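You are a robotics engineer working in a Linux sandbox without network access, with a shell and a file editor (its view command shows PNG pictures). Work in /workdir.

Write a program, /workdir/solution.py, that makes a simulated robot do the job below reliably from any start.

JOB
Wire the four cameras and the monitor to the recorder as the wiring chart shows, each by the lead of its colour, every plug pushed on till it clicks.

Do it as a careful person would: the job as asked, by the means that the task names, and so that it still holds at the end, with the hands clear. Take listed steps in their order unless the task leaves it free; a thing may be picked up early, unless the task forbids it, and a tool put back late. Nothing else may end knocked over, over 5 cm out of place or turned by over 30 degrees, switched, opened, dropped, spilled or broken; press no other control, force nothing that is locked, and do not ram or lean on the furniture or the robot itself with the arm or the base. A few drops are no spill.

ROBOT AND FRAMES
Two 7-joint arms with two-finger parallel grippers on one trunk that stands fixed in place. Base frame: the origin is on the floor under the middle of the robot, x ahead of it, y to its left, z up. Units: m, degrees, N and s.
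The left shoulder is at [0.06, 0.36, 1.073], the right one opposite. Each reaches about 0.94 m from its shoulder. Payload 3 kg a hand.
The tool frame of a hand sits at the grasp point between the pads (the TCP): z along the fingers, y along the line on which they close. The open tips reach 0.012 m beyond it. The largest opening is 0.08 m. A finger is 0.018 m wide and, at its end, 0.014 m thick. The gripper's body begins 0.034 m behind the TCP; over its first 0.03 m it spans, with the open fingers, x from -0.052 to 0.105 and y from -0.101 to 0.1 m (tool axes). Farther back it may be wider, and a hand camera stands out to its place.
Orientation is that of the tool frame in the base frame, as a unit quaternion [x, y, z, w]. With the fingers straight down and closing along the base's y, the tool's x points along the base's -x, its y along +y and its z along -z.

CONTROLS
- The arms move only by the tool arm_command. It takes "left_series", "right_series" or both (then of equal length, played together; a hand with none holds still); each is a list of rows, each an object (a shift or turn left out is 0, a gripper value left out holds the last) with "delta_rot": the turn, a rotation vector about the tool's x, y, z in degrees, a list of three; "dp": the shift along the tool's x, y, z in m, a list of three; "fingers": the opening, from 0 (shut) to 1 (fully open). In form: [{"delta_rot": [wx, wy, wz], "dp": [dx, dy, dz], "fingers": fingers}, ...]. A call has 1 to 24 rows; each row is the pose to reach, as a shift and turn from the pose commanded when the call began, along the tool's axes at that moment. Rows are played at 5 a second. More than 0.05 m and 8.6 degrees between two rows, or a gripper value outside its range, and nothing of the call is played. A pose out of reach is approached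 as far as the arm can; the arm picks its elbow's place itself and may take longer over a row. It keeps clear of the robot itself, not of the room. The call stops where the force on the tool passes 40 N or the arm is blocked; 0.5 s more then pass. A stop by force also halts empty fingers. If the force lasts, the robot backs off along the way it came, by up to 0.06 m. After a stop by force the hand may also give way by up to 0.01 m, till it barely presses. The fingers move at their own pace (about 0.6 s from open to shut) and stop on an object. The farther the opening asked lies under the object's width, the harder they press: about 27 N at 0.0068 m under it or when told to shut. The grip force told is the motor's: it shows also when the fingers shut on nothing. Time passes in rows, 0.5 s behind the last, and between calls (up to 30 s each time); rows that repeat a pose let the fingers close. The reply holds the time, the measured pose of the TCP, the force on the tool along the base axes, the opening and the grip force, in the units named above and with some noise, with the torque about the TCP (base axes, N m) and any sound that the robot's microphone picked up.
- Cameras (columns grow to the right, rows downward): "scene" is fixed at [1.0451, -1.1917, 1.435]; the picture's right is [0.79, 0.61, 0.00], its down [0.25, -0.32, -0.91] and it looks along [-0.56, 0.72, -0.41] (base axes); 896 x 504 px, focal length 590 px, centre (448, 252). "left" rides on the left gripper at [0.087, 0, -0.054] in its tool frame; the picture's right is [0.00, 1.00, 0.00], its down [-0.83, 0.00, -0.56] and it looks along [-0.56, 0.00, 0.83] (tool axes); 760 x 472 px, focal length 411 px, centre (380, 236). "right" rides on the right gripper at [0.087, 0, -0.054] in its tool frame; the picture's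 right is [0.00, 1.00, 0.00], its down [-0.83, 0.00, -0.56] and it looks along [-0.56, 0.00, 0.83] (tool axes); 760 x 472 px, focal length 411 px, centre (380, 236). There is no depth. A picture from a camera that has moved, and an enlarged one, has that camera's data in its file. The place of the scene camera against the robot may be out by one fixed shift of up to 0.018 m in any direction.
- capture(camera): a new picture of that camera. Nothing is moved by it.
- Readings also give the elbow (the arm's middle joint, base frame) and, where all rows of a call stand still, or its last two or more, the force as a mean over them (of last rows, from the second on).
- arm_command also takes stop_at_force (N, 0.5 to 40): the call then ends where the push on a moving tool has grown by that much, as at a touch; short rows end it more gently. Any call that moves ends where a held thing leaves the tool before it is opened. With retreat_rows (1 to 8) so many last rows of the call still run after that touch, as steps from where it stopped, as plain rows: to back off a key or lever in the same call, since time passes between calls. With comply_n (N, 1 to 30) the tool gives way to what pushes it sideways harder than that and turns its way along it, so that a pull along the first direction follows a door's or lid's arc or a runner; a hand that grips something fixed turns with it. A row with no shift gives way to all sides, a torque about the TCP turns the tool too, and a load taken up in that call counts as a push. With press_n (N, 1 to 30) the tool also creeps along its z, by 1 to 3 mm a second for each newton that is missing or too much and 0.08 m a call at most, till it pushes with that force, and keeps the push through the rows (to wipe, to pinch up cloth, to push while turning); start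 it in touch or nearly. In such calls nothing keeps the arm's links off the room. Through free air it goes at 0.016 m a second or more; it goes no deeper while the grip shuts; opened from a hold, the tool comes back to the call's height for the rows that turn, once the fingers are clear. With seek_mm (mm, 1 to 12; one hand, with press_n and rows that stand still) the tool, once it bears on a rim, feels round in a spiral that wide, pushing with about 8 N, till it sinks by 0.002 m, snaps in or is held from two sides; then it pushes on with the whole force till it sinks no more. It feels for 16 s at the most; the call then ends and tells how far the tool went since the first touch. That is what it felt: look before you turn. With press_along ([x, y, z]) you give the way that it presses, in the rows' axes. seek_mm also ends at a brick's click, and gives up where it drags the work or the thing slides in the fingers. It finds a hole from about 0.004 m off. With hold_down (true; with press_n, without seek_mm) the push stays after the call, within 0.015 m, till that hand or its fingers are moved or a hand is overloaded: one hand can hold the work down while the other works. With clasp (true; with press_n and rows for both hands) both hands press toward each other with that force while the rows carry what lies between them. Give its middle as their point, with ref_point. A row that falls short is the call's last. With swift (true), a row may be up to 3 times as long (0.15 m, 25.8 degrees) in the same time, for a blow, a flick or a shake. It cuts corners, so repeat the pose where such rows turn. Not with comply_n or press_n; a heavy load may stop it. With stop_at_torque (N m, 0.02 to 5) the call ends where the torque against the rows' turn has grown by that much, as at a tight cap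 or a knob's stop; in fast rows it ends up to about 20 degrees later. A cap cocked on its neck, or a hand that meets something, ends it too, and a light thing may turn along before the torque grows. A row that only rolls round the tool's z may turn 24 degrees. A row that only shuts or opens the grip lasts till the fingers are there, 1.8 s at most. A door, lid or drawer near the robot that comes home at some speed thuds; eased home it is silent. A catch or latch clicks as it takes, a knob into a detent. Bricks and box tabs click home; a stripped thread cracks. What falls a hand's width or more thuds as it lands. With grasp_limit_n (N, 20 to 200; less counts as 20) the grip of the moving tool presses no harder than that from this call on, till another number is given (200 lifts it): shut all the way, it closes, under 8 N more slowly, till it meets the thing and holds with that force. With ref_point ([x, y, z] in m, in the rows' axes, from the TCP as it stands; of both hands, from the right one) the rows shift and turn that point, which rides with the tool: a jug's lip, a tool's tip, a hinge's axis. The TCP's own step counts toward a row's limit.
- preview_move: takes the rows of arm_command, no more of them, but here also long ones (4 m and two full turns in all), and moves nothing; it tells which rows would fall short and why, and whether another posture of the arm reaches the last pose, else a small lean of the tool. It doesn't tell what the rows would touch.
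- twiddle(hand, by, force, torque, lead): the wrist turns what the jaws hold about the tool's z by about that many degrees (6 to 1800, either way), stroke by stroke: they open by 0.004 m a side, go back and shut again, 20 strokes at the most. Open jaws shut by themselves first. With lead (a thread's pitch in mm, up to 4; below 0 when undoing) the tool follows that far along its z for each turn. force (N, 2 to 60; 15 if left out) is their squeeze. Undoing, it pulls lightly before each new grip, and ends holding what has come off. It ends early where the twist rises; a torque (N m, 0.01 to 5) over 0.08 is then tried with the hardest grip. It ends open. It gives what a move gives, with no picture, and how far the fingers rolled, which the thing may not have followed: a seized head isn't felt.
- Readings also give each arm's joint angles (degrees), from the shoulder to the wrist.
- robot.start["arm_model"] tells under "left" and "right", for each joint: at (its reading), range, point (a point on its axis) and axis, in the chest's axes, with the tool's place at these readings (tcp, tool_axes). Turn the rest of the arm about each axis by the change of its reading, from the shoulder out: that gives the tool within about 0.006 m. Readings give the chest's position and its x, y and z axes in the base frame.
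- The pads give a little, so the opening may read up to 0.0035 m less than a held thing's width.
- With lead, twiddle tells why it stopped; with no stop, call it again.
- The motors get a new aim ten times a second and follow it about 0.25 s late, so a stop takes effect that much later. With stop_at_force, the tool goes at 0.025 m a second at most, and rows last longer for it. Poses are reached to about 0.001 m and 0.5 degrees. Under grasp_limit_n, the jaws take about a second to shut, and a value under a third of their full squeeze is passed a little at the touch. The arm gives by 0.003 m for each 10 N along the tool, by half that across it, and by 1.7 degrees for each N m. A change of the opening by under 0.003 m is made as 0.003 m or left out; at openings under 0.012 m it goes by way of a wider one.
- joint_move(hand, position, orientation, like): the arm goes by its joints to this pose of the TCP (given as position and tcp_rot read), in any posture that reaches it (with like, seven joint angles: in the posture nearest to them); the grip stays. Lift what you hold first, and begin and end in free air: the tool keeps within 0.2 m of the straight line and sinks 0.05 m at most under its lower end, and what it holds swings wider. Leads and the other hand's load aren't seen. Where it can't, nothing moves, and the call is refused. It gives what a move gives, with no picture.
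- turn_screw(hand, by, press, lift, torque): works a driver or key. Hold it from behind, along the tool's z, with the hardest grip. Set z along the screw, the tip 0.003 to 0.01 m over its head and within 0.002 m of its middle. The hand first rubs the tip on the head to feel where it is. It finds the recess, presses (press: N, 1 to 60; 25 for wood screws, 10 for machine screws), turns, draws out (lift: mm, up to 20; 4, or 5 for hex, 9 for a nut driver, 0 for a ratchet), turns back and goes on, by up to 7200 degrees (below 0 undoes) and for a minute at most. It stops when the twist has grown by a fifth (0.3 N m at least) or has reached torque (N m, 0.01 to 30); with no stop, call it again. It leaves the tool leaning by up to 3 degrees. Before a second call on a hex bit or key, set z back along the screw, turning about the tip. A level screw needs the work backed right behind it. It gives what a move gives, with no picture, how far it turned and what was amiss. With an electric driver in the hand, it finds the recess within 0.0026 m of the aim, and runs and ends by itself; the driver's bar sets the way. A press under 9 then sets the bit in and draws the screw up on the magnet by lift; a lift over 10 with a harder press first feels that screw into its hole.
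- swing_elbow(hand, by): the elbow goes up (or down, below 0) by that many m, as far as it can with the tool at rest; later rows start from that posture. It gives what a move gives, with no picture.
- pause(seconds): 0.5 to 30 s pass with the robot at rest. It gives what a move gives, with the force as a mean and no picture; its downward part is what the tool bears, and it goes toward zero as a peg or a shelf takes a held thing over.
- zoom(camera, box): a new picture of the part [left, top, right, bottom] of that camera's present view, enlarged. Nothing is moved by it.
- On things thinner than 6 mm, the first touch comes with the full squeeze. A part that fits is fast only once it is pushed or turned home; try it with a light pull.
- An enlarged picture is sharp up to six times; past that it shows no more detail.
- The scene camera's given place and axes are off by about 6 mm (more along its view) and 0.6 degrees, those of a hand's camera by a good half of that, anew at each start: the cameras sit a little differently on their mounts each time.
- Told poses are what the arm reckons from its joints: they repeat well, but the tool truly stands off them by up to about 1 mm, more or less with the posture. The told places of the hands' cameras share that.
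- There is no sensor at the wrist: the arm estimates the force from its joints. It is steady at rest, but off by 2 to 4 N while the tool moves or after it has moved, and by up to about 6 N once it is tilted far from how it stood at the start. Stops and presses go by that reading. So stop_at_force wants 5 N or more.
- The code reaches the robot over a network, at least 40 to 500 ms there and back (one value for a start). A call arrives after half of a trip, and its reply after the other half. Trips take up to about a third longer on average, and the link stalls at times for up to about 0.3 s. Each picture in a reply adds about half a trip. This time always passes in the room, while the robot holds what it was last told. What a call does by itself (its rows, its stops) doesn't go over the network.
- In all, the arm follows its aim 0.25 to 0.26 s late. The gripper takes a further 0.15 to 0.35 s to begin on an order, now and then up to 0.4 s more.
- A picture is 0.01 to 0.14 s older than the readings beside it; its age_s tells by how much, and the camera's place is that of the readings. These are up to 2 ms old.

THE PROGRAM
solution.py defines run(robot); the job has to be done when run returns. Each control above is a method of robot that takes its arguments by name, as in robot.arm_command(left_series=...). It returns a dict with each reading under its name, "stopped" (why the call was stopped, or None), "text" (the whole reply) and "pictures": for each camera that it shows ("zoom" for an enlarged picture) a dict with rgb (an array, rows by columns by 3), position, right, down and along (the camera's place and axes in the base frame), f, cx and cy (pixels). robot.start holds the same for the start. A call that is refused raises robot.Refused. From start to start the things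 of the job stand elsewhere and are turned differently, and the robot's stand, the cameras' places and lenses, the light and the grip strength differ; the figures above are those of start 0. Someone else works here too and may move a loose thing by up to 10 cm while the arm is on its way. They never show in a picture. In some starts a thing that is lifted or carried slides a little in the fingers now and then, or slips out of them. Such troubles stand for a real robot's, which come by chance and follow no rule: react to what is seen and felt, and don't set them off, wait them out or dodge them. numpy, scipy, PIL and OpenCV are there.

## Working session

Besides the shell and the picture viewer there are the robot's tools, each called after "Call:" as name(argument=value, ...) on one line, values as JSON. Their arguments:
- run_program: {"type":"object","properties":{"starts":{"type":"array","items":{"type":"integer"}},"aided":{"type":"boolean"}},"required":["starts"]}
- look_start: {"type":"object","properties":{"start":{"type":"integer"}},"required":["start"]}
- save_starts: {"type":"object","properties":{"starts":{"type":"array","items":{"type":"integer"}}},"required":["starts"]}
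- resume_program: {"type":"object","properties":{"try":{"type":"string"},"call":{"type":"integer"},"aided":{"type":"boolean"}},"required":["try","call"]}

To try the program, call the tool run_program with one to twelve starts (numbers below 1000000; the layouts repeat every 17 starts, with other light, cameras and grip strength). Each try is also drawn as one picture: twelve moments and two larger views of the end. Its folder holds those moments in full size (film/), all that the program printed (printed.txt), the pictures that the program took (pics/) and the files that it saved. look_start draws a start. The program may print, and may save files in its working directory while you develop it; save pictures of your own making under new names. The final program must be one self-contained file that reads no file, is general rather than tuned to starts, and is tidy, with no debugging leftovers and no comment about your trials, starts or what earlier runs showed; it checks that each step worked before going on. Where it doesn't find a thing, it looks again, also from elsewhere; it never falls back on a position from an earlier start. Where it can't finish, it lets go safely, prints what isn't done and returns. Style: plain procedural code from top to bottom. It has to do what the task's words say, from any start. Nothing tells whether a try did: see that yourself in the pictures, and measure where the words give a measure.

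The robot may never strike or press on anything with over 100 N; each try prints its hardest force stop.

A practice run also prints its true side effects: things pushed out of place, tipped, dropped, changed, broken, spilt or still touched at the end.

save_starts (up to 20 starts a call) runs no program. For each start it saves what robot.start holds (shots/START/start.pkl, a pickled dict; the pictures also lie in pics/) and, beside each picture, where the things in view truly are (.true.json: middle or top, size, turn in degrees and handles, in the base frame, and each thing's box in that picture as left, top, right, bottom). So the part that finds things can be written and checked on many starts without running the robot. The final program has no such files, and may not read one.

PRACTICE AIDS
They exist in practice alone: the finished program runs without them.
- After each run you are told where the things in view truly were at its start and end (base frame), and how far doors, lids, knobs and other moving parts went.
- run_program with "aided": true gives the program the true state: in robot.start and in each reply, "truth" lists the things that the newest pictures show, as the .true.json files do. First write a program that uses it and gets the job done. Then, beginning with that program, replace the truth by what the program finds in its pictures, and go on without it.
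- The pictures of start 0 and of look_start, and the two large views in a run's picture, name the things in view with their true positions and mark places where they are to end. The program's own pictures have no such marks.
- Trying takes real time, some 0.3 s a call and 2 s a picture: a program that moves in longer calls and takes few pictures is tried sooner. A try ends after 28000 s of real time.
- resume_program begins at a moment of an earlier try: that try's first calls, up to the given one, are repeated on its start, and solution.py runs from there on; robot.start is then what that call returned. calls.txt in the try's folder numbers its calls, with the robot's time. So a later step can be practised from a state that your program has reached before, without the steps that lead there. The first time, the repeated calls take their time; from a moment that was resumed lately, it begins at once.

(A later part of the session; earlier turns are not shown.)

```bash
cd /workdir && cat src/d_board.py src/e_plugs.py
```

```text
# ---------------------------------------------------------------------------------------------------------- the board

def guess_board(pictures):
    """Likely frames (score, origin, yaw) of the board, best first: a dark recorder between light boxes, wood before it."""
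    cell = 0.005
    grid = level_grid((0.1, 1.3), (-0.8, 0.8), TABLE_Z + BOX_TOP, cell)
    votes, weight = np.zeros(grid.shape), np.full(grid.shape[:2], 0.05)
    for camera, picture in pictures:
        view = view_of(picture, origin=np.zeros(3), axes=np.eye(3))
        pixels = project(view, grid)
        seen = in_picture(view, pixels) & ~(behind_fingers(view, grid) & (camera != "scene"))
        red, green, blue = np.moveaxis(np.log(sample(blur(view["rgb"], 1.2), pixels) + 4.0), -1, 0)
        brown = seen & (red - blue > 0.4) & (red - blue < 0.95) & (green > 4.5)
        if brown.sum() > 200:
            warmth, level = red - blue - np.median((red - blue)[brown]), green - np.median(green[brown])
            grey = np.clip((-0.15 - warmth) / 0.15, 0, 1)
            bright = np.clip((level + 0.6) / 0.3, 0, 1)
            trust = seen * (0.4 if camera == "scene" else 1.0)
            votes += trust[..., None] * np.dstack([grey * (1 - bright), grey * bright, (1 - grey) * bright])
            weight += trust
    dark, light, wood = np.moveaxis((votes / weight[..., None]).astype(np.float32), -1, 0)
    parts = [(dark, [(-0.10, 0.10, 0.018, 0.12)]), (dark, [(-0.10, -0.07, 0.02, 0.12), (0.07, 0.10, 0.02, 0.12)]),
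             (light, [(-0.265, -0.195, 0.018, 0.045), (-0.185, -0.115, 0.018, 0.045)]),
             (light, [(0.115, 0.185, 0.018, 0.09), (0.195, 0.26, 0.018, 0.05)]), (dark, [(0.28, 0.365, 0.02, 0.06)]),
             (wood, [(-0.15, 0.3, -0.14, -0.06)]), (1 - dark, [(-0.09, 0.09, 0.125, 0.15)])]
    x, y = np.meshgrid(*[np.arange(-76, 77) * cell] * 2)
    found = []
    for yaw in np.arange(-150.0, -0.1, 2.5):
        u, n = x * way(yaw)[0] + y * way(yaw)[1], y * way(yaw)[0] - x * way(yaw)[1]
        score = 0.0
        for image, boxes in parts:
            mask = sum((u > u0) & (u < u1) & (n > n0) & (n < n1) for u0, u1, n0, n1 in boxes)
            score = score + np.log(0.15 + cv2.filter2D(image, -1, (mask / mask.sum()).astype(np.float32)))
        row, column = np.unravel_index(score.argmax(), score.shape)
        found.append((score.max(), np.r_[grid[row, column, :2], TABLE_Z], yaw))
    guesses = []
    for score, origin, yaw in sorted(found, key=lambda item: -item[0]):
        if all(np.linalg.norm(origin - other) > 0.04 or abs(yaw - turn) > 15 for _, other, turn in guesses):
            guesses.append((score, origin, yaw))
    return guesses


def find_pin_holes(view, names, reach, slack):
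    """Pixels of the dark pin holes in the sockets' pale faces, sought up to reach from where they are expected."""
    cell, half = 0.0002, 16
    radius = np.hypot(*np.mgrid[-half:half + 1, -half:half + 1]) * cell
    template, mask = blur(radius > 0.0008, 1.5), (radius < 0.003).astype(np.float32)
    span = int((reach + slack) / cell)
    across, upward = np.meshgrid(*[np.arange(-span - half, span + half + 1) * cell] * 2)
    grey, scores = view["rgb"].astype(np.float32).mean(2), {}
    for name in names:
        tip = np.array([SOCKETS[name], 0.0, SOCKET_H])
        if in_picture(view, project(view, tip), 15) and not behind_fingers(view, tip):
            patch = sample(grey, project(view, tip + np.dstack([across, 0 * across, upward])))
            score = np.nan_to_num(cv2.matchTemplate(patch, template, cv2.TM_CCOEFF_NORMED, mask=mask), 0, 0, 0, 0)
            scores[name] = score * (cv2.erode(blur(patch, 8.0), np.ones((3, 3)))[half:-half, half:-half] > 25)
    if not scores:
        return {}
    size = 2 * int(slack / cell) + 1
    joint = blur(sum(cv2.dilate(score, np.ones((size, size))) ** 2 for score in scores.values()), size / 4)
    middle = np.array(np.unravel_index(joint.argmax(), joint.shape))
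    holes = {}
    for name, score in scores.items():
        low = np.maximum(middle - size // 2 - 2, 0)
        window = score[low[0]:low[0] + size + 4, low[1]:low[1] + size + 4]
        if window.max() > 0.7:
            peak = ndimage.center_of_mass(np.maximum(window - window.max() + 0.05, 0))
            rise, aside = (low + peak - span) * cell
            holes[name] = project(view, [SOCKETS[name] + aside, 0.0, SOCKET_H + rise])
    return holes


def adjust_frame(sightings, guess):
    """Fit the board's frame and the camera's mount to the pin holes seen. Gives their misses in pixels."""
    def misses(x):
        axes = Rotation.from_euler("z", x[9], degrees=True).as_matrix()
        return np.concatenate([
            project(view_of(picture, x[:6], x[6:9], axes), [[SOCKETS[name], 0, SOCKET_H] for name in holes])
            - list(holes.values()) for picture, holes in sightings if holes])

    prior, spread = np.r_[np.zeros(6), guess], np.array([0.005] * 3 + [0.012] * 3 + [0.02, 0.02, 0.004, 3.0])
    fit = least_squares(lambda x: np.r_[misses(x).ravel(), 0.5 * (x - prior) / spread],
                        np.r_[S["mount"], S["origin"], S["yaw"]], x_scale=spread, loss="soft_l1", f_scale=0.7).x
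    S["mount"] = fit[:6]
    set_frame(fit[6:9], fit[9])
    return np.linalg.norm(misses(fit), axis=1)


def measure_board(origin, yaw):
    """Look at the sockets from several sides. True if they are where this guess has them, now known exactly."""
    S["mount"] = np.zeros(6)
    set_frame(origin, yaw)
    stations = [(0.0, -0.09, 0.115, 90, 15, 0), (-0.06, -0.07, 0.10, 60, 15, 0), (0.0, -0.07, 0.11, 90, 10, 25),
                (0.0, -0.06, 0.115, 90, -3, 0), (0.0, -0.07, 0.11, 90, 10, -25), (0.06, -0.07, 0.10, 120, 15, 0),
                (0.02, -0.08, 0.115, 90, 33, 0), (0.20, -0.09, 0.11, 90, 22, 0)]
    move(raised(np.array(stations[0], float), 0.25), opening=0.08)
    sightings = []
    for station in stations:
        move(station, wait=1)
        picture = take_picture()
        first = not sightings
        holes = find_pin_holes(view_of(picture, S["mount"]), list(SOCKETS)[2:7] if first else SOCKETS,
                               0.018 if first else 0.009, 0.003)
        if first and len(holes) < 4:
            return False
        sightings.append((picture, holes))
        adjust_frame(sightings, np.r_[origin, yaw])
    sightings = [(picture, find_pin_holes(view_of(picture, S["mount"]), SOCKETS, 0.0005, 0.001))
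                 for picture, _ in sightings]
    misses = adjust_frame(sightings, np.r_[origin, yaw])
    return len(misses) >= 25 and np.median(misses) < 1.0


def find_board():
    guesses = [guess[1:] for guess in guess_board(S["robot"].start["pictures"].items())[:2]]
    guesses += [(np.array([0.1, -0.25, TABLE_Z]) + 0.65 * way(ahead), ahead - 90.0) for ahead in (25.0, 0.0, 55.0)]
    for origin, yaw in guesses:
        set_frame(origin, yaw)
        move(raised(S["at"], 0.3), OVERVIEW + [0, 0.03, 0, 0, 12, 0], opening=0.08, wait=1)
        score, origin, yaw = guess_board([("right", take_picture())])[0]
        if score > -1.5 and measure_board(origin, yaw):
            return True
    return False


# ---------------------------------------------------------------------------------------------------------- the leads

def ramp(value, low, high):
    return np.clip((value - low) / (high - low), 0.0, 1.0).astype(np.float32)


def colour_maps(view):
    """For each lead's colour, how surely each pixel has it. Colours are judged against the wood around them."""
    if "maps" not in view:
        log = np.log(blur(view["rgb"], 0.6) + 8.0)
        spots = project(view, level_grid((-0.3, 0.42), (-0.27, -0.01), 0.0, 0.004))
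        tones = sample(log, spots)[in_picture(view, spots)]
        tones = tones if len(tones) > 50 else log[::8, ::8].reshape(-1, 3)
        wood = np.median(tones[tones[:, 0] >= np.percentile(tones[:, 0], 30)], 0)
        apart = log - wood
        bare = ((np.abs(np.diff(apart)).max(-1) < 0.16) & (np.abs(apart[..., 1] + 0.1) < 0.45)).astype(np.float32)
        small = cv2.resize(np.dstack([apart * bare[..., None], bare]), None, fx=0.125, fy=0.125,
                           interpolation=cv2.INTER_AREA)
        around = cv2.resize(blur(small, 4.0), log.shape[1::-1])
        red, green, blue = np.moveaxis(apart - around[..., :3] / (around[..., 3:] + 0.02), -1, 0)
        rg, gb = red - green, green - blue
        lit = ramp(np.maximum(np.maximum(red, green), blue), -1.3, -0.9)
        cold = ramp(log[..., 2] - log[..., 0], 0.0, 0.3) * ramp(-gb, 0.3, 0.5) * lit
        view["maps"] = {
            "wood": ramp(-np.maximum(np.abs(rg), np.abs(gb)), -0.22, -0.14) * ramp(green, -0.55, -0.4),
            "red": lit * ramp(rg, 0.22, 0.55),
            "green": lit * ramp(-rg, 0.25, 0.55) * ramp(gb, -0.2, -0.05),
            "blue": cold,
            "yellow": ramp(gb, 0.14, 0.4) * ramp(-np.abs(rg), -0.42, -0.3) * ramp(green, -0.75, -0.5),
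            "white": ramp(blue - red + 0.5 * blue, 0.22, 0.45) * ramp(-gb, 0.0, 0.06) * ramp(green, -0.5, -0.25)
            * (1 - cv2.dilate(cold, np.ones((5, 5))))}
    return view["maps"]


def seen_as(view, colour, points):
    """The colour's map at these points (any shape of array); 0 outside the picture."""
    pixels = project(view, points)
    flat = pixels.reshape(-1, 2)
    values = ndimage.map_coordinates(colour_maps(view)[colour], [flat[:, 1], flat[:, 0]], order=1)
    return values.reshape(pixels.shape[:-1])


def plug_scores(view, colour, centres, headings):
    """How much a plug of this colour seems to lie at each centre with each heading: up to about 1."""
    forward, left = way(headings).T, way(headings + 90.0).T

    def shown(name, along, across):
        s, t = np.meshgrid(np.arange(along[0], along[1] + 1e-6, 0.002), across)
        spots = s[..., None] * forward[:, None, None] + t[..., None] * left[:, None, None]
        return seen_as(view, name, centres[:, None, None, None] + spots)

    body = shown(colour, (-0.010, 0.004), np.arange(-0.005, 0.006, 0.002)).mean((-1, -2))
    boot = shown(colour, (-0.026, -0.014), [0.0]).mean((-1, -2))
    tail = shown(colour, (-0.044, -0.032), np.arange(-0.004, 0.005, 0.002)).max(-2).mean(-1)
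    metal = shown("white", (0.010, 0.022), [-0.003, 0.0, 0.003]).max(-2).mean(-1)
    around = (shown(colour, (-0.010, 0.010), [-0.014, -0.011, 0.011, 0.014]).mean((-1, -2))
              + shown(colour, (-0.028, -0.020), [-0.009, -0.007, 0.007, 0.009]).mean((-1, -2)))
    beyond = (shown(colour, (0.033, 0.045), np.arange(-0.004, 0.005, 0.002)).max(-2).mean(-1) if colour == "white"
              else shown(colour, (0.010, 0.022), [-0.003, 0.0, 0.003]).mean((-1, -2)))
    return body - 0.25 * (1 - boot) - 0.15 * (1 - tail) - 0.1 * (1 - metal) - 0.4 * around - 0.3 * beyond


def find_plugs(view, colour, u_range=(-0.40, 0.52), n_range=(-0.36, 0.008)):
    """Plugs of this colour that lie on the table, most certain first."""
    grid = level_grid(u_range, n_range, PLUG_H, 0.001)
    painted = seen_as(view, colour, grid)
    for name in S["made"]:
        painted[hidden_by_plug(view, name, grid)] = 0.0
    solid = blur(painted, 3.5)
    peaks = (solid == cv2.dilate(solid, np.ones((9, 9)))) & (solid > 0.55) & (blur(painted, 14.0) < 0.5)
    labels, count = ndimage.label(peaks)
    headings = np.arange(0.0, 360.0, 7.5)
    nearby = level_grid((-0.006, 0.007), (-0.006, 0.007), 0.0, 0.002).reshape(-1, 3)
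    found = []
    for row, column in ndimage.center_of_mass(peaks, labels, range(1, count + 1)):
        centres = grid[int(row), int(column)] + nearby
        if not in_picture(view, project(view, centres + 3 * nearby), 2).all():
            continue
        scores = plug_scores(view, colour, centres, headings)
        best, turn = np.unravel_index(scores.argmax(), scores.shape)
        found.append({"colour": colour, "centre": centres[best], "heading": headings[turn], "pitch": 0.0,
                      "score": scores.max()})
    plugs = []
    for plug in sorted(found, key=lambda item: -item["score"]):
        if plug["score"] > 0.4 and all(np.linalg.norm(plug["centre"] - other["centre"]) > 0.014 and
                                       np.linalg.norm(plug["centre"] - tip_of(other, 0.016)) > 0.010 for other in plugs):
            plugs.append(plug)
    return plugs


def hidden_by_plug(view, socket, grid):
    """Which points of a level grid lie behind the plug on this socket."""
    rays = grid - view["position"]
    at_level = view["position"] + rays * (SOCKET_H - view["position"][2]) / rays[..., 2:]
    return (np.abs(at_level[..., 0] - SOCKETS[socket]) < 0.011) & (at_level[..., 1] > SEATED_N - 0.018)


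def axis_of(plug):
    return way(plug["heading"]) * np.cos(np.radians(plug["pitch"])) + UP * np.sin(np.radians(plug["pitch"]))


def tip_of(plug, length=0.025):
    return plug["centre"] + length * axis_of(plug)


def outline_rings(plug):
    """Rings round the plug's coloured part, from the cable to the front of its body."""
    axis, side = axis_of(plug), way(plug["heading"] + 90.0)
    angle = np.linspace(0, 2 * np.pi, 16, endpoint=False)[:, None]
    ring = np.cos(angle) * side + np.sin(angle) * np.cross(axis, side)
    profile = PROFILE + ([(0.007, 0.0035), (0.024, 0.0035)] if plug["colour"] == "white" else [])
    return np.array([plug["centre"] + along * axis + radius * ring for along, radius in profile])


def fit_plug(views, plug, spread):
    """Fit the plug's outline to its colour in these pictures.

    spread tells how far it may be off: along, across and up (m), in heading and in pitch (degrees).
    """
    crops = []
    for view in views:
        pixels = project(view, outline_rings(plug)).reshape(-1, 2)
        per_m = view["f"] / np.linalg.norm(plug["centre"] - view["position"])
        low, high = pixels.min(0) - 0.015 * per_m, pixels.max(0) + 0.015 * per_m
        zoom = 6000.0 / per_m
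        grid = np.dstack(np.meshgrid(np.arange(low[0], high[0], 1 / zoom), np.arange(low[1], high[1], 1 / zoom)))
        gain = (2 * sample(colour_maps(view)[plug["colour"]], grid) - 1) * in_picture(view, grid)
        crops.append((view, low, zoom, blur(gain, 1.5)))
    spread = np.asarray(spread, float)
    axes = np.stack([axis_of(plug), way(plug["heading"] + 90.0), np.cross(axis_of(plug), way(plug["heading"] + 90.0))])

    def moved(x):
        return dict(plug, centre=plug["centre"] + (x * spread)[:3] @ axes, heading=plug["heading"] + x[3] * spread[3],
                    pitch=plug["pitch"] + x[4] * spread[4])

    def agreement(x):
        rings, total, area = outline_rings(moved(x)), 0.0, 0.0
        for view, low, zoom, gain in crops:
            corners = np.round((project(view, rings) - low) * zoom * 16).astype(np.int32)
            mask = np.zeros(gain.shape, np.uint8)
            for k in range(len(corners) - 1):
                cv2.fillConvexPoly(mask, cv2.convexHull(corners[k:k + 2].reshape(-1, 2)), 1, shift=4)
            count = cv2.countNonZero(mask)
            total, area = total + cv2.mean(gain, mask)[0] * count, area + count
        return total, area

    scale = max(agreement(np.zeros(5))[1], 1.0)
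    x = np.zeros(5)
    for size in (0.8, 0.3):
        x = minimize(lambda x: 0.008 * x @ x - agreement(x)[0] / scale, x, method="Nelder-Mead",
                     options={"initial_simplex": x + size * np.vstack([np.zeros(5), np.eye(5)]), "xatol": 0.02,
                              "fatol": 0.0005, "maxfev": 250}).x
    total, area = agreement(x)
    return dict(moved(x), match=total / max(area, 1.0))


def trace_cable(view, plug, length):
    """Points 4 mm apart along the cable from the plug's boot, as far as it can be followed."""
    points, heading = [tip_of(plug, -0.026)], plug["heading"] + 180.0
    turns = np.arange(-30.0, 31.0, 5.0)
    while len(points) * 0.004 < length:
        ahead = points[-1] + np.arange(0.003, 0.016, 0.002)[:, None, None] * way(heading + turns).T
        ahead[..., 2] = max(0.003, PLUG_H - 0.0004 * len(points))
        shown = seen_as(view, plug["colour"], ahead).mean(0)
        if shown.max() < 0.2:
            break
        weights = np.maximum(shown - 0.001 * np.abs(turns) - shown.max() + 0.2, 0)
        heading += weights @ turns / weights.sum()
        points.append(np.r_[(points[-1] + 0.004 * way(heading))[:2], ahead[0, 0, 2]])
    return np.array(points)


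def plug_edges(turn):
    """The edges that a plug shows from behind, as the two ends of short pieces: (along, aside, up) from its middle."""
    def ring(along, radius, angles):
        return np.c_[0 * angles + along, radius * np.sin(np.radians(angles)), radius * np.cos(np.radians(angles))]

    def hexagon(along, angles):
        return ring(along, 0.0075 / np.cos(np.radians((angles - turn) % 60 - 30)), angles)

    lines = [hexagon(-0.0101, np.arange(-150.0, 151.0, 7.5)), hexagon(0.0053, np.arange(-60.0, 61.0, 7.5)),
             ring(-0.0255, 0.0029, np.arange(-90.0, 91.0, 22.5)), ring(0.026, 0.0072, np.arange(-60.0, 61.0, 10.0))]
    lines += [np.linspace([-0.0255, side * 0.0029, 0.0], [-0.018, side * 0.0038, 0.0], 5) for side in (1, -1)]
    return np.vstack([line[:-1] for line in lines]), np.vstack([line[1:] for line in lines])


def edge_field(view):
    """How surely an edge runs through each pixel, as a vector at twice the angle of its normal."""
    log = np.log(blur(view["rgb"], 0.9) + 12.0)
    x, y = cv2.Sobel(log, cv2.CV_32F, 1, 0) / 8, cv2.Sobel(log, cv2.CV_32F, 0, 1) / 8
    xx, xy, yy = (x * x).mean(2), (x * y).mean(2), (y * y).mean(2)
    strength = np.sqrt(xx + yy) + 1e-5
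    field = blur(np.dstack([xx - yy, 2 * xy]) / (strength * (strength + 0.015))[..., None], 0.7)
    field[-2:] = 0.0
    return field


def fit_held_plug(view, pose, held):
    """Fit the plug's edges to a picture of it between the fingers. Gives the hold and how well it matches."""
    field, axes, fits = edge_field(view), tool_axes(*pose[3:]), []
    for turn in (0.0, 15.0, 30.0, 45.0):
        best = held
        for spans, steps in (((9, 0.7, 8, 24), (3, 0.7, 0.5, 4)), ((2, 0.6, 1, 4), (0.5, 0.3, 0.25, 1))):
            ranges = [np.arange(-span, span + 1e-6, step) for span, step in zip(spans, steps)]
            holds = best + np.stack(np.meshgrid(*ranges), -1).reshape(-1, 4) * [0.001, 0.001, 0.001, 1.0]
            plug_axes = Rotation.from_euler("y", holds[:, 3:], degrees=True).as_matrix() @ FINGERS_DOWN
            starts, ends = [project(view, pose[:3] + (holds[:, None, :3] + points @ plug_axes.transpose(0, 2, 1)) @ axes.T)
                            for points in plug_edges(turn)]
            angle = 2 * np.arctan2((ends - starts)[..., 1], (ends - starts)[..., 0])
            found = sample(field, (starts + ends) / 2)
            match = -(found[..., 0] * np.cos(angle) + found[..., 1] * np.sin(angle)).mean(1)
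            score = match - 0.01 * np.minimum(((holds - held) / [0.003, 0.001, 0.005, 8.0]) ** 2, 4.0).sum(1)
            best = holds[score.argmax()]
        fits.append((score.max(), best, match[score.argmax()]))
    return max(fits, key=lambda fit: fit[0])[1:]
```

```bash
cd /workdir && cat src/f_room.py src/g_work.py src/z_run.py
```

```text
# ---------------------------------------------------------------------------------------------------------- room for the hand

def lattice(xs, ys, zs):
    return np.stack(np.meshgrid(xs, ys, zs), -1).reshape(-1, 3)


def finger_points(opening):
    sides = opening / 2 + np.array([0.0, 0.007, 0.0145])
    return np.vstack([lattice([-0.009, 0.0, 0.009], np.r_[sides, -sides], [0.012, -0.007]),
                      lattice([-0.0105, 0.0105], np.r_[sides + 0.012, -sides - 0.012], [-0.023])])


def body_points():
    """The gripper's body, the box on its front and the camera on its back, in the tool's frame."""
    width = np.linspace(-0.101, 0.101, 19)
    return np.vstack([lattice([-0.02, 0.0, 0.02], width, [-0.034]), lattice([-0.027, 0.027], width[::2], [-0.065]),
                      lattice([-0.032, 0.032], width[::2], [-0.1]),
                      lattice([-0.052, -0.035], [-0.017, 0.0, 0.017], [-0.044, -0.08]),
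                      lattice([0.0905], [-0.013, 0.0, 0.013], [-0.036]),
                      lattice([0.069, 0.105], [-0.013, 0.0, 0.013], [-0.051])])


def placed(poses, points):
    return poses[:, None, :3] + np.einsum("kij,pj->kpi", tool_axes(*poses[:, 3:].T), points)


def fixed_boxes(without=None):
    """(u from, u to, n from, top) of all on the board that the hand has to keep off."""
    boxes = [(-0.28, 0.38, 0.011, 0.013), (-0.266, 0.368, 0.015, BOX_TOP), (-0.103, 0.103, 0.015, 0.071),
             (-0.26, -0.12, 0.035, 0.125), (0.12, 0.26, 0.035, 0.125), (0.27, 0.38, 0.075, 0.14)]
    for name, u in SOCKETS.items():
        if name != without and name in S["made"]:
            boxes += [(u - 0.0085, u + 0.0085, SEATED_N - 0.026, 0.042), (u - 0.005, u + 0.005, -0.08, 0.035)]
        elif name != without:
            boxes.append((u - 0.005, u + 0.005, 0.0, 0.039))
    return boxes


def clearance(poses, opening, plugs=(), without=None):
    """For each pose, how far the hand stays off the board, the table, these plugs and whatever else stands about."""
    fingers = finger_points(opening)
    u, n, h = np.moveaxis(placed(poses, np.vstack([fingers, body_points()])), -1, 0)
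    room = h[:, len(fingers):].min(1) - 0.003
    for u0, u1, n0, top in fixed_boxes(without):
        gaps = np.maximum([np.maximum(u0 - u, u - u1), n0 - n, h - top], 0.0)
        room = np.minimum(room, np.sqrt((gaps ** 2).sum(0)).min(1))
    for plug in plugs:
        axis, (u0, n0, h0) = way(plug["heading"]), plug["centre"]
        along = np.clip((u - u0) * axis[0] + (n - n0) * axis[1], -0.014, 0.019)
        gaps = np.sqrt((u - u0 - along * axis[0]) ** 2 + (n - n0 - along * axis[1]) ** 2 + np.maximum(h - h0, 0) ** 2)
        room = np.minimum(room, gaps.min(1) - 0.006)
    if "others" in S:
        apart = ndimage.map_coordinates(S["others"], [(n - AREA[1][0]) / 0.002, (u - AREA[0][0]) / 0.002], order=1,
                                        mode="nearest")
        room = np.minimum(room, np.hypot(apart, np.maximum(h - 0.068, 0.0)).min(1) - 0.002)
    return room


def note_other_things(view):
    """Keep, for each spot of the table, how far it is from anything bulky that is neither a lead nor the board."""
    grid = level_grid(*AREA, 0.0, 0.002)
    known = np.maximum.reduce([seen_as(view, name, grid) for name in COLOURS + ("wood",)]) > 0.3
    red = sample(view["rgb"], project(view, grid))[..., 0]
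    bright = known & (red > 0.68 * np.percentile(red[known], 60)) if known.any() else known
    labels, count = ndimage.label(ndimage.binary_opening(ndimage.binary_closing(bright, np.ones((7, 7))), np.ones((9, 9))))
    if count:
        largest = labels == 1 + np.bincount(labels.ravel())[1:].argmax()
        table = cv2.convexHull(np.argwhere(largest)[:, ::-1].astype(np.int32))
        inside = cv2.erode(cv2.fillConvexPoly(np.zeros(known.shape, np.uint8), table, 1), np.ones((7, 7))) > 0
        foreign = ~known & inside & in_picture(view, project(view, grid)) & ~behind_fingers(view, grid)
        bulky = ndimage.binary_opening(foreign & ((grid[..., 1] < 0.0) | (grid[..., 0] > 0.42)), np.ones((10, 10)))
        S["others"] = 0.002 * ndimage.distance_transform_edt(~bulky) if bulky.any() else np.ones(known.shape)


def in_reach(poses):
    """Whether the wrist stays within the arm's length and the last joint within its range."""
    finger_axis = tool_axes(*poses[:, 3:].T)[:, :, 2] @ S["axes"].T
    flange = S["origin"] + poses[:, :3] @ S["axes"].T - 0.207 * finger_axis - SHOULDER
    along = (flange * finger_axis).sum(1)
    wrist = np.hypot(np.linalg.norm(flange - along[:, None] * finger_axis, axis=1) - 0.088, along)
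    twist = poses[:, 3] + S["yaw"] - np.degrees(np.arctan2(flange[:, 1], flange[:, 0]))
    return (wrist < 0.711) & (twist > -118.0) & (twist < 210.0)


def usable_heading(heading, place):
    """The same heading, counted the way round that suits the wrist at this place."""
    outward = S["origin"] + S["axes"] @ place - SHOULDER
    middle = np.degrees(np.arctan2(outward[1], outward[0])) + 46.0 - S["yaw"]
    return middle + wrap(heading - middle)


def docking_pose(socket, held, roll, n=SEATED_N):
    """The pose that has the held plug in line with this socket, with its middle at n."""
    axes = Rotation.from_euler("y", roll, degrees=True).as_matrix() @ tool_axes(90.0, held[3])
    heading, lean, pitch = Rotation.from_matrix(axes @ FINGERS_DOWN).as_euler("ZXY", degrees=True)
    return np.r_[np.array([SOCKETS[socket], n, SOCKET_H]) - axes @ held[:3], heading, -pitch, lean]


def docking_roll(socket, held):
    """The least roll about the plug with which the hand can push it home, or None."""
    rolls = np.arange(0.0, -28.0, -3.0)
    poses = np.array([docking_pose(socket, held, roll, SEATED_N + 0.002) for roll in rolls])
    good = in_reach(poses) & (clearance(poses, RELEASE - 0.002, without=socket) > 0.0015)
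    return rolls[good.argmax()] if good.any() else None


# ---------------------------------------------------------------------------------------------------------- taking a plug

def tip_drop(tilt, roll, opening):
    """How far the lowest corner of the fingers lies under the grasp point."""
    tilt, roll = np.radians(tilt), np.radians(roll)
    return ((0.012 * np.cos(tilt) + 0.009 * np.abs(np.sin(tilt))) * np.cos(roll)
            + (opening / 2 + 0.0145) * np.abs(np.sin(roll)))


def cable_share(view, points, colours=COLOURS):
    """The part of these spots (last axis but one) that shows one of these colours."""
    return np.maximum.reduce([seen_as(view, colour, points) for colour in colours]).mean(-1)


def all_but(colour):
    return [other for other in COLOURS if other != colour]


def crowding(view, places, colour, plugs):
    """How bad each place would be for a plug of this colour, by the other leads near it."""
    window = lattice(np.arange(-0.036, 0.037, 0.003), np.arange(-0.03, 0.031, 0.002), [0.003])
    cost = 12.0 * cable_share(view, places[:, None] * [1, 1, 0] + window, all_but(colour))
    for plug in plugs:
        if plug["colour"] != colour:
            cost += 6.0 * np.maximum(1.0 - np.linalg.norm((places - plug["centre"])[:, :2] / [0.08, 0.055], axis=1), 0.0)
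    return cost


def lies_under_cable(view, plug):
    """Whether another lead crosses over this plug, or over its cable just behind it."""
    body = np.array([tip_of(plug, along) for along in np.arange(-0.026, 0.005, 0.001)])
    sleeve = np.array([tip_of(plug, along) for along in np.arange(0.005, 0.025, 0.001)])
    line = np.vstack([body, trace_cable(view, plug, 0.028)])
    return (len(line) * cable_share(view, line, all_but(plug["colour"])) > 1.5 or
            len(sleeve) * cable_share(view, sleeve, set(all_but(plug["colour"])) - {"white", "yellow"}) > 1.5)


def hold_of(plug, pose):
    """How a hand in this pose holds the plug: its middle in the tool's frame and the tilt that makes it level."""
    centre = tool_axes(*pose[3:]).T @ (plug["centre"] - pose[:3])
    return np.array([centre[0], 0.0, centre[2], pose[4] - plug["pitch"]])


def plan_grasp(view, plug, socket, others):
    """The best way to take this plug so that it can go on this socket: (cost, pose), or None."""
    tilts = {}
    for tilt in (6.0, 10.0, 14.0, 18.0, 21.0):
        centre = tool_axes(90.0, tilt).T @ [0.0, 0.004, -0.008]
        rolls = [docking_roll(socket, np.r_[centre, tilt + slip]) for slip in (0.0, -3.0)]
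        if rolls[0] is not None:
            tilts[tilt + plug["pitch"]] = 0.03 * abs(tilt - 9.0) + 0.02 * abs(rolls[0]) + (rolls[1] is None)
    if not tilts:
        return None
    shift, turn, tilt, roll = [x.ravel() for x in np.meshgrid([-0.002, -0.006, 0.002], [0.0, -9.0, 9.0, -18.0, 18.0],
                                                              list(tilts), [0.0, -7.0, 7.0])]
    heading = usable_heading(plug["heading"] + turn, plug["centre"])
    middle = plug["centre"] + shift[:, None] * axis_of(plug)

    def beside(near, far, colours):
        band = lattice(np.arange(-0.011, 0.012, 0.002), np.r_[near:far:0.002, -near:-far:-0.002], [0.0])[:, :2]
        spots = middle[:, None] + np.einsum("pj,jik->kpi", band, np.array([way(heading), way(heading + 90.0)]))
        return cable_share(view, spots * [1, 1, 0] + 0.003 * UP, colours)

    close, far = beside(0.009, 0.016, all_but(plug["colour"])), beside(0.017, 0.03, COLOURS)
    over_cables = np.maximum(close, far) > 0.015
    tips = np.maximum(plug["centre"][2] - 0.0065, np.where(over_cables, 0.0042, 0.0))
    height = tips + tip_drop(tilt, roll, OPENING)
    poses = np.c_[middle[:, :2], height, heading, tilt, roll]
    finger_axis = tool_axes(heading, tilt, roll)[:, :, 2]
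    poses[:, :2] -= finger_axis[:, :2] * ((middle[:, 2] - height) / finger_axis[:, 2])[:, None]
    room = clearance(poses, OPENING, others)
    cost = (np.array([tilts[t] for t in tilt]) + 80.0 * np.abs(shift + 0.002) + 0.06 * np.abs(turn) + 0.08 * np.abs(roll)
            + over_cables * (1.0 + 0.05 * tilt + 3.0 * (roll != 0)) + 8.0 * close + 3.0 * far
            + 200.0 * np.maximum(0.007 - room, 0.0) + 9.0 * lies_under_cable(view, plug))
    cost[(room < 0.003) | ~in_reach(poses) | ~in_reach(poses + [0, 0, 0.06, 0, 0, 0])] = np.inf
    return (cost.min(), poses[cost.argmin()]) if np.isfinite(cost.min()) else None


def travel(goal, **options):
    """Go to this pose by way of a height that clears the leads and the board."""
    return move(raised(S["at"], 0.12), raised(goal, 0.12), goal, **options)


def look_down_on(place, heading):
    """A close picture of this place from nearly straight above, or None."""
    for tilt, slant in ((-10.0, 12.0), (0.0, 18.0), (10.0, 27.0), (20.0, 36.0)):
        camera = place + 0.2 * (UP - np.tan(np.radians(slant)) * way(heading))
        pose = np.r_[camera - tool_axes(heading, tilt) @ CAMERA, heading, tilt, 0.0]
        pose = raised(pose, 0.125)
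        if in_reach(pose[None])[0]:
            return look() if travel(pose, opening=OPENING, wait=1) else None
    return None


def plugs_around(view, place, reach=0.13):
    ranges = (place[0] - reach, place[0] + reach), (min(place[1], 0.0) - reach, min(place[1] + reach, 0.008))
    return [plug for colour in COLOURS for plug in find_plugs(view, colour, *ranges)[:free_ends(colour)]]


def free_ends(colour):
    return 2 - list(S["made"].values()).count(colour)


def look_closely(plug, heading):
    """Go over the plug and find it afresh. Gives the picture, the plug and the plugs around it, or None."""
    view = look_down_on(plug["centre"], usable_heading(heading, plug["centre"]))
    if view is None:
        return None
    around = [fit_plug([view], other, (0.003, 0.003, 1e-6, 8.0, 1e-3)) for other in plugs_around(view, plug["centre"])]
    around = [other for other in around if other["match"] > 0.3]
    same = [other for other in around if other["colour"] == plug["colour"]
            and np.linalg.norm(other["centre"] - plug["centre"]) < 0.04]
    if not same:
        return None
    plug = max(same, key=lambda other: other["score"])
    return view, plug, [other for other in around if other is not plug]


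def lower_onto(pose):
    """Bring the fingers down to this pose, gently at the end. True if they got there or nearly."""
    if not move_exactly(shifted(pose, 0.016 * UP), step=0.02):
        return False
    move(pose, step=0.004, stop_at_force=7.0)
    return S["at"][2] - pose[2] < 0.004


def holds_plug():
    return 0.0125 < S["reply"]["right_gripper_width"] < 0.0175


def grasp(plug, socket, heading):
    """Take the plug by its body and lift it. Gives the hold, or None."""
    seen = look_closely(plug, heading)
    plan = seen and plan_grasp(seen[0], seen[1], socket, seen[2])
    if not plan:
        return None
    view, plug, others = seen
    hover = shifted(plan[1], 0.05 * UP)
    if not move(raised(hover, S["at"][2] - 0.03), hover, wait=1):
        return None
    found = fit_plug([view, look()], plug, (0.003, 0.003, 0.003, 5.0, 4.0))
    if found["match"] < plug["match"] - 0.25:
        return None
    found["centre"][2] = max(PLUG_H, found["centre"][2] + 0.001)
    plug = dict(found, pitch=0.0 if abs(found["pitch"]) < 5.0 else found["pitch"])
    plan = plan_grasp(view, plug, socket, others)
    if not plan or not lower_onto(plan[1]):
        return None
    move(S["at"], opening=0.0)
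    held = hold_of(plug, S["at"])
    if holds_plug():
        move(shifted(S["at"], 0.05 * UP), step=0.02)
    if not holds_plug():
        move(S["at"], opening=OPENING)
        return None
    return held


def plan_rake(view, plug, others):
    """Where to set the shut fingers behind the plug's cable, and where to draw them: (cost, first pose, last pose)."""
    cable = trace_cable(view, plug, 0.11)
    near_board = plug["centre"][1] > -0.11
    tilt = np.array([12.0, 18.0, 24.0])
    plugged = {colour for colour in S["made"].values() if colour != plug["colour"]}
    best = None
    for heading in np.arange(60.0, 121.0, 15.0) if near_board else np.arange(0.0, 360.0, 20.0):
        ahead, left = way(heading), way(heading + 90.0)
        lengths = np.arange(0.04, 0.15, 0.01)
        places = plug["centre"] - (lengths[:, None] - 0.013) * ahead
        worth = (crowding(view, places, plug["colour"], others) + 10.0 * lengths
                 + 200.0 * np.maximum(places[:, 1] + 0.105, 0.0) + 100.0 * np.maximum(-0.23 - places[:, 1], 0.0))
        length = lengths[worth.argmin()]
        for index in range(4, len(cable) - 3, 2):
            run = cable[index + 3] - cable[index - 3]
            skew = abs(run @ ahead) / np.linalg.norm(run)
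            if skew > 0.75:
                continue
            under = cable[np.abs((cable - cable[index]) @ left) < 0.016]
            under = under[np.linalg.norm(under - cable[index], axis=1) < 0.03]
            heel = cable[index] + ahead * (((under - cable[index]) @ ahead).max() + 0.0055)
            first = np.c_[np.tile(heel[:2], (3, 1)), 0.001 + tip_drop(tilt, 0.0, 0.0),
                          np.full(3, usable_heading(heading, heel)), tilt, np.zeros(3)]
            first[:, :3] += (0.009 * np.cos(np.radians(tilt)) - 0.012 * np.sin(np.radians(tilt)))[:, None] * ahead
            last = first - np.r_[length * ahead, 0, 0, 0]
            above = first - np.c_[0.03 * tool_axes(*first[:, 3:].T)[:, :, 2], np.zeros((3, 3))]
            room = np.minimum.reduce([clearance(first, 0.0, others + [plug]), clearance(above, 0.0),
                                      clearance((first + last) / 2, 0.0), clearance(last, 0.0)])
            swept = lattice(np.arange(-length, 0.018, 0.003), np.arange(-0.015, 0.016, 0.003), [0.0])
            spots = heel + swept[:, :1] * ahead + swept[:, 1:2] * left
            cost = (worth.min() + 25.0 * abs(0.004 * index - 0.028) + 1.5 * skew + 0.02 * tilt
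                    + 8.0 * cable_share(view, spots, all_but(plug["colour"]))
                    + 6.0 * cable_share(view, spots[swept[:, 0] > 0.0]) + 200.0 * np.maximum(0.005 - room, 0.0)
                    + (60.0 * cable_share(view, spots, plugged) if plugged else 0.0)
                    + 0.02 * abs(wrap(heading - 90.0)) * near_board)
            cost[(room < 0.001) | ~in_reach(first) | ~in_reach(last)] = np.inf
            if np.isfinite(cost.min()) and (best is None or cost.min() < best[0]):
                best = cost.min(), first[cost.argmin()], last[cost.argmin()]
    return best


def rake(plug, heading):
    """Hook the cable behind the plug with the fingertips and draw it out to where there is room."""
    seen = look_closely(plug, heading)
    plan = seen and plan_rake(*seen)
    if not plan:
        return False
    _, first, last = plan
    finger_axis = tool_axes(*first[3:])[:, 2]
    above = shifted(first, -0.07 * finger_axis)
    if not (move(raised(above, 0.12), above, opening=0.0)
            and move_exactly(shifted(first, -0.016 * finger_axis), step=0.02)):
        return False
    move(first, step=0.004, stop_at_force=7.0)
    if S["reply"]["stopped"]:
        move(shifted(S["at"], 0.0005 * UP))
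    move(np.r_[last[:2], S["at"][2:]], step=0.012)
    off = shifted(S["at"], 0.012 * way(first[3]))
    move(shifted(off, 0.006 * UP), shifted(off, 0.06 * UP), step=0.02)
    return True


# ---------------------------------------------------------------------------------------------------------- carrying

def plan_laying(view, colour, socket, twin_socket, plugs):
    """Where to lay the lead's other plug on the way to this socket: (cost, the hand's poses)."""
    u, side = SOCKETS[socket], np.sign(SOCKETS[twin_socket] - SOCKETS[socket])
    places = lattice(u + side * np.arange(0.20, 0.31, 0.02), np.arange(-0.24, -0.115, 0.015), [0.0])
    poses = np.c_[places[:, 0] - side * 0.07, places[:, 1], np.tile([HANGING_H, 90.0 + 80.0 * side, 10.0, 0.0], (len(places), 1))]
    cost = (crowding(view, places, colour, plugs) + 20.0 * ~in_reach(poses) + 60.0 * np.maximum(-0.22 - places[:, 0], 0.0)
            + 60.0 * np.maximum(places[:, 0] - 0.34, 0.0) + 4.0 * np.abs(places[:, 1] + 0.18))
    first = poses[cost.argmin()]
    S["extra"] = places[cost.argmin()]
    return cost.min(), [first, np.array([u + side * 0.03, 0.8 * first[1] - 0.02, 0.24, 90.0 + 50.0 * side, 10.0, 0.0])]


def lift_out_and_lay(poses):
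    """Lift the whole lead out from among the others and lay it back on top of them. True if it is still held."""
    outward = S["at"][:3] + 0.08 * way(S["at"][3])
    places = lattice(np.arange(-0.24, 0.37, 0.02), np.arange(-0.21, -0.12, 0.02), [HANGING_H])
    tops = np.c_[places, np.tile([S["at"][3], 10.0, 0.0], (len(places), 1))]
    top = tops[(np.linalg.norm(places[:, :2] - outward[:2], axis=1) + ~in_reach(tops)).argmin()]
    return (move(np.r_[top[:2], 0.16, top[3:]], top, step=0.025) and holds_plug()
            and move(poses[0], step=0.02, turn=6.0, wait=3) and holds_plug()
            and move(*poses[1:], step=0.02) and holds_plug())


def see_held_plug(held):
    """Look how the plug sits between the fingers now."""
    found, match = fit_held_plug(look(), measured_pose(S["at"][3]), held)
    S["lastmatch"] = match
    return found if match > 0.33 else held


def push_on(colour, socket, held):
    """Carry the held plug to the socket and push it on. True once it has clicked home."""
    roll = docking_roll(socket, held)
    if roll is None:
        return False
    before = docking_pose(socket, held, roll, -0.065)
    out = np.r_[S["at"][0], min(S["at"][1], -0.07), max(S["at"][2], 0.075), S["at"][3:]]
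    if not move(out, shifted(before, [0.0, -0.02, 0.075 - before[2]]), before, step=0.025, wait=1):
        return False
    for rise in (0.0, 0.0025, -0.0025):
        if not holds_plug():
            return False
        held[:] = see_held_plug(held)
        roll = docking_roll(socket, held)
        if roll is None or not move_exactly(shifted(docking_pose(socket, held, roll, -0.032), rise * UP), step=0.012):
            return False
        inward = tool_axes(*S["at"][3:]).T @ way(90.0)
        move(S["at"], wait=2, press_n=22.0, seek_mm=4.0, press_along=inward.tolist())
        if "snap" in S["reply"]["text"]:
            S["made"][socket] = colour
            move(S["at"], opening=RELEASE)
            move(shifted(S["at"], -0.045 * tool_axes(*S["at"][3:])[:, 2]), step=0.02)
            return True
        move(shifted(S["at"], -0.02 * way(90.0)), step=0.005)
        move(docking_pose(socket, held, roll, -0.065), step=0.015, wait=1)
    return False


def put_down(view, colour, held, plugs):
    """Lay the held plug on a clear spot nearby and let go."""
    if holds_plug():
        places = lattice(S["at"][0] + np.arange(-0.08, 0.09, 0.02), np.arange(-0.18, -0.09, 0.02), [0.0])
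        tilt = np.clip(held[3], 0.0, 21.0)
        height = max(PLUG_H + 0.001 - (tool_axes(90.0, tilt) @ held[:3])[2], 0.002 + tip_drop(tilt, 0.0, OPENING))
        poses = np.c_[places[:, :2], np.tile([height, 90.0, tilt, 0.0], (len(places), 1))]
        cost = (crowding(view, places, colour, plugs) + 3.0 * np.linalg.norm(places[:, :2] - S["at"][:2], axis=1)
                + 10.0 * (clearance(poses, OPENING) < 0.004) + 10.0 * ~in_reach(poses))
        pose = poses[cost.argmin()]
        move(raised(S["at"], 0.07), raised(pose, 0.07), shifted(pose, 0.015 * UP), step=0.025)
        move(pose, step=0.004, stop_at_force=7.0)
    move(S["at"], opening=OPENING)
    move(shifted(S["at"], 0.04 * UP), step=0.02)


# ---------------------------------------------------------------------------------------------------------- the job

def drop_missing_plugs(view):
    """Forget the plugs that are no longer on their sockets."""
    body = lattice(np.arange(-0.012, 0.013, 0.002), np.arange(-0.014, 0.007, 0.002), [0.0])
    for name, colour in list(S["made"].items()):
        if cable_share(view, body + [SOCKETS[name], SEATED_N, SOCKET_H], [colour]) < 0.25:
            del S["made"][name]


def survey():
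    """Look over the table. Gives the picture and the loose plugs, each with the picture that shows it."""
    plugs = []
    for shift in ([0, 0, 0, 0, 0, 0], [0.2, -0.04, -0.14, 0, 5, 0], [-0.18, -0.04, -0.14, 0, 5, 0]):
        if not any(shift):
            move(raised(S["at"], 0.12))
        move(OVERVIEW + shift, opening=0.08, wait=1)
        view = look()
        if not any(shift):
            whole = view
            note_other_things(view)
            drop_missing_plugs(view)
        for colour in COLOURS:
            for plug in find_plugs(view, colour)[:free_ends(colour)]:
                plug = dict(fit_plug([view], plug, (0.003, 0.003, 1e-6, 8.0, 1e-3)), view=view)
                if plug["match"] > 0.45 and all(np.linalg.norm(plug["centre"] - other["centre"]) > 0.012 for other in plugs):
                    plugs.append(plug)
        if all(sum(plug["colour"] == colour for plug in plugs) >= free_ends(colour) for colour in COLOURS):
            break
    return whole, plugs


def choose_step(chart, view, plugs):
    """What to do next: a plug, the hand's heading and its socket, or no socket where it has to be raked out first."""
    steps = []
    for plug in plugs:
        colour = plug["colour"]
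        sockets = [name for name in chart[colour] if name not in S["made"]]
        others = [other for other in plugs if other is not plug]
        nearest = max(other["centre"][1] for other in plugs if other["colour"] == colour)
        rank = -15.0 if len(sockets) == 1 else -100.0 * nearest
        failures = sum(np.linalg.norm(place - plug["centre"]) < 0.03 for place in S["failed"])
        for socket in sockets:
            plan = plan_grasp(plug["view"], plug, socket, others)
            if plan:
                step = {"plug": plug, "socket": socket, "heading": plan[1][3], "cost": rank + plan[0] + 4.0 * failures}
                if len(sockets) == 2:
                    cost, step["laying"] = plan_laying(view, colour, socket, sockets[sockets[0] == socket], others)
                    step["cost"] += 0.5 * cost + 0.005 * abs(step["laying"][0][3] - step["heading"])
                steps.append(step)
        if not any(step["plug"] is plug and step["cost"] < rank + 5.0 for step in steps):
            plan = plan_rake(plug["view"], plug, others)
            if plan:
                steps.append({"plug": plug, "socket": None, "heading": plan[1][3],
                              "cost": rank + 3.0 + 0.5 * plan[0] + 2.0 * failures})
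    return min(steps, key=lambda step: step["cost"], default=None)


def run(robot):
    S.update(robot=robot, reply=robot.start, made={}, failed=[])
    park_left_arm()
    if not find_board():
        print("Not done: the recorder and its sockets were not found; nothing is wired.")
        return
    chart = {"yellow": ("DOOR", "CH 2"), "blue": ("YARD", "CH 4"), "red": ("GATE", "CH 1"), "green": ("SHED", "CH 3"),
             "white": ("MONITOR", "OUT")}
    for _ in range(18):
        view, plugs = survey()
        step = choose_step(chart, view, plugs)
        if len(S["made"]) == len(SOCKETS) or step is None:
            break
        plug, socket = step["plug"], step["socket"]
        if socket is None:
            rake(plug, step["heading"])
        else:
            held = grasp(plug, socket, step["heading"])
            if held is not None and not (("laying" not in step or lift_out_and_lay(step["laying"]))
                                         and push_on(plug["colour"], socket, held)):
                put_down(view, plug["colour"], held, plugs)
        if socket not in S["made"]:
            S["failed"].append(plug["centre"])
    print("made", S["made"])
```

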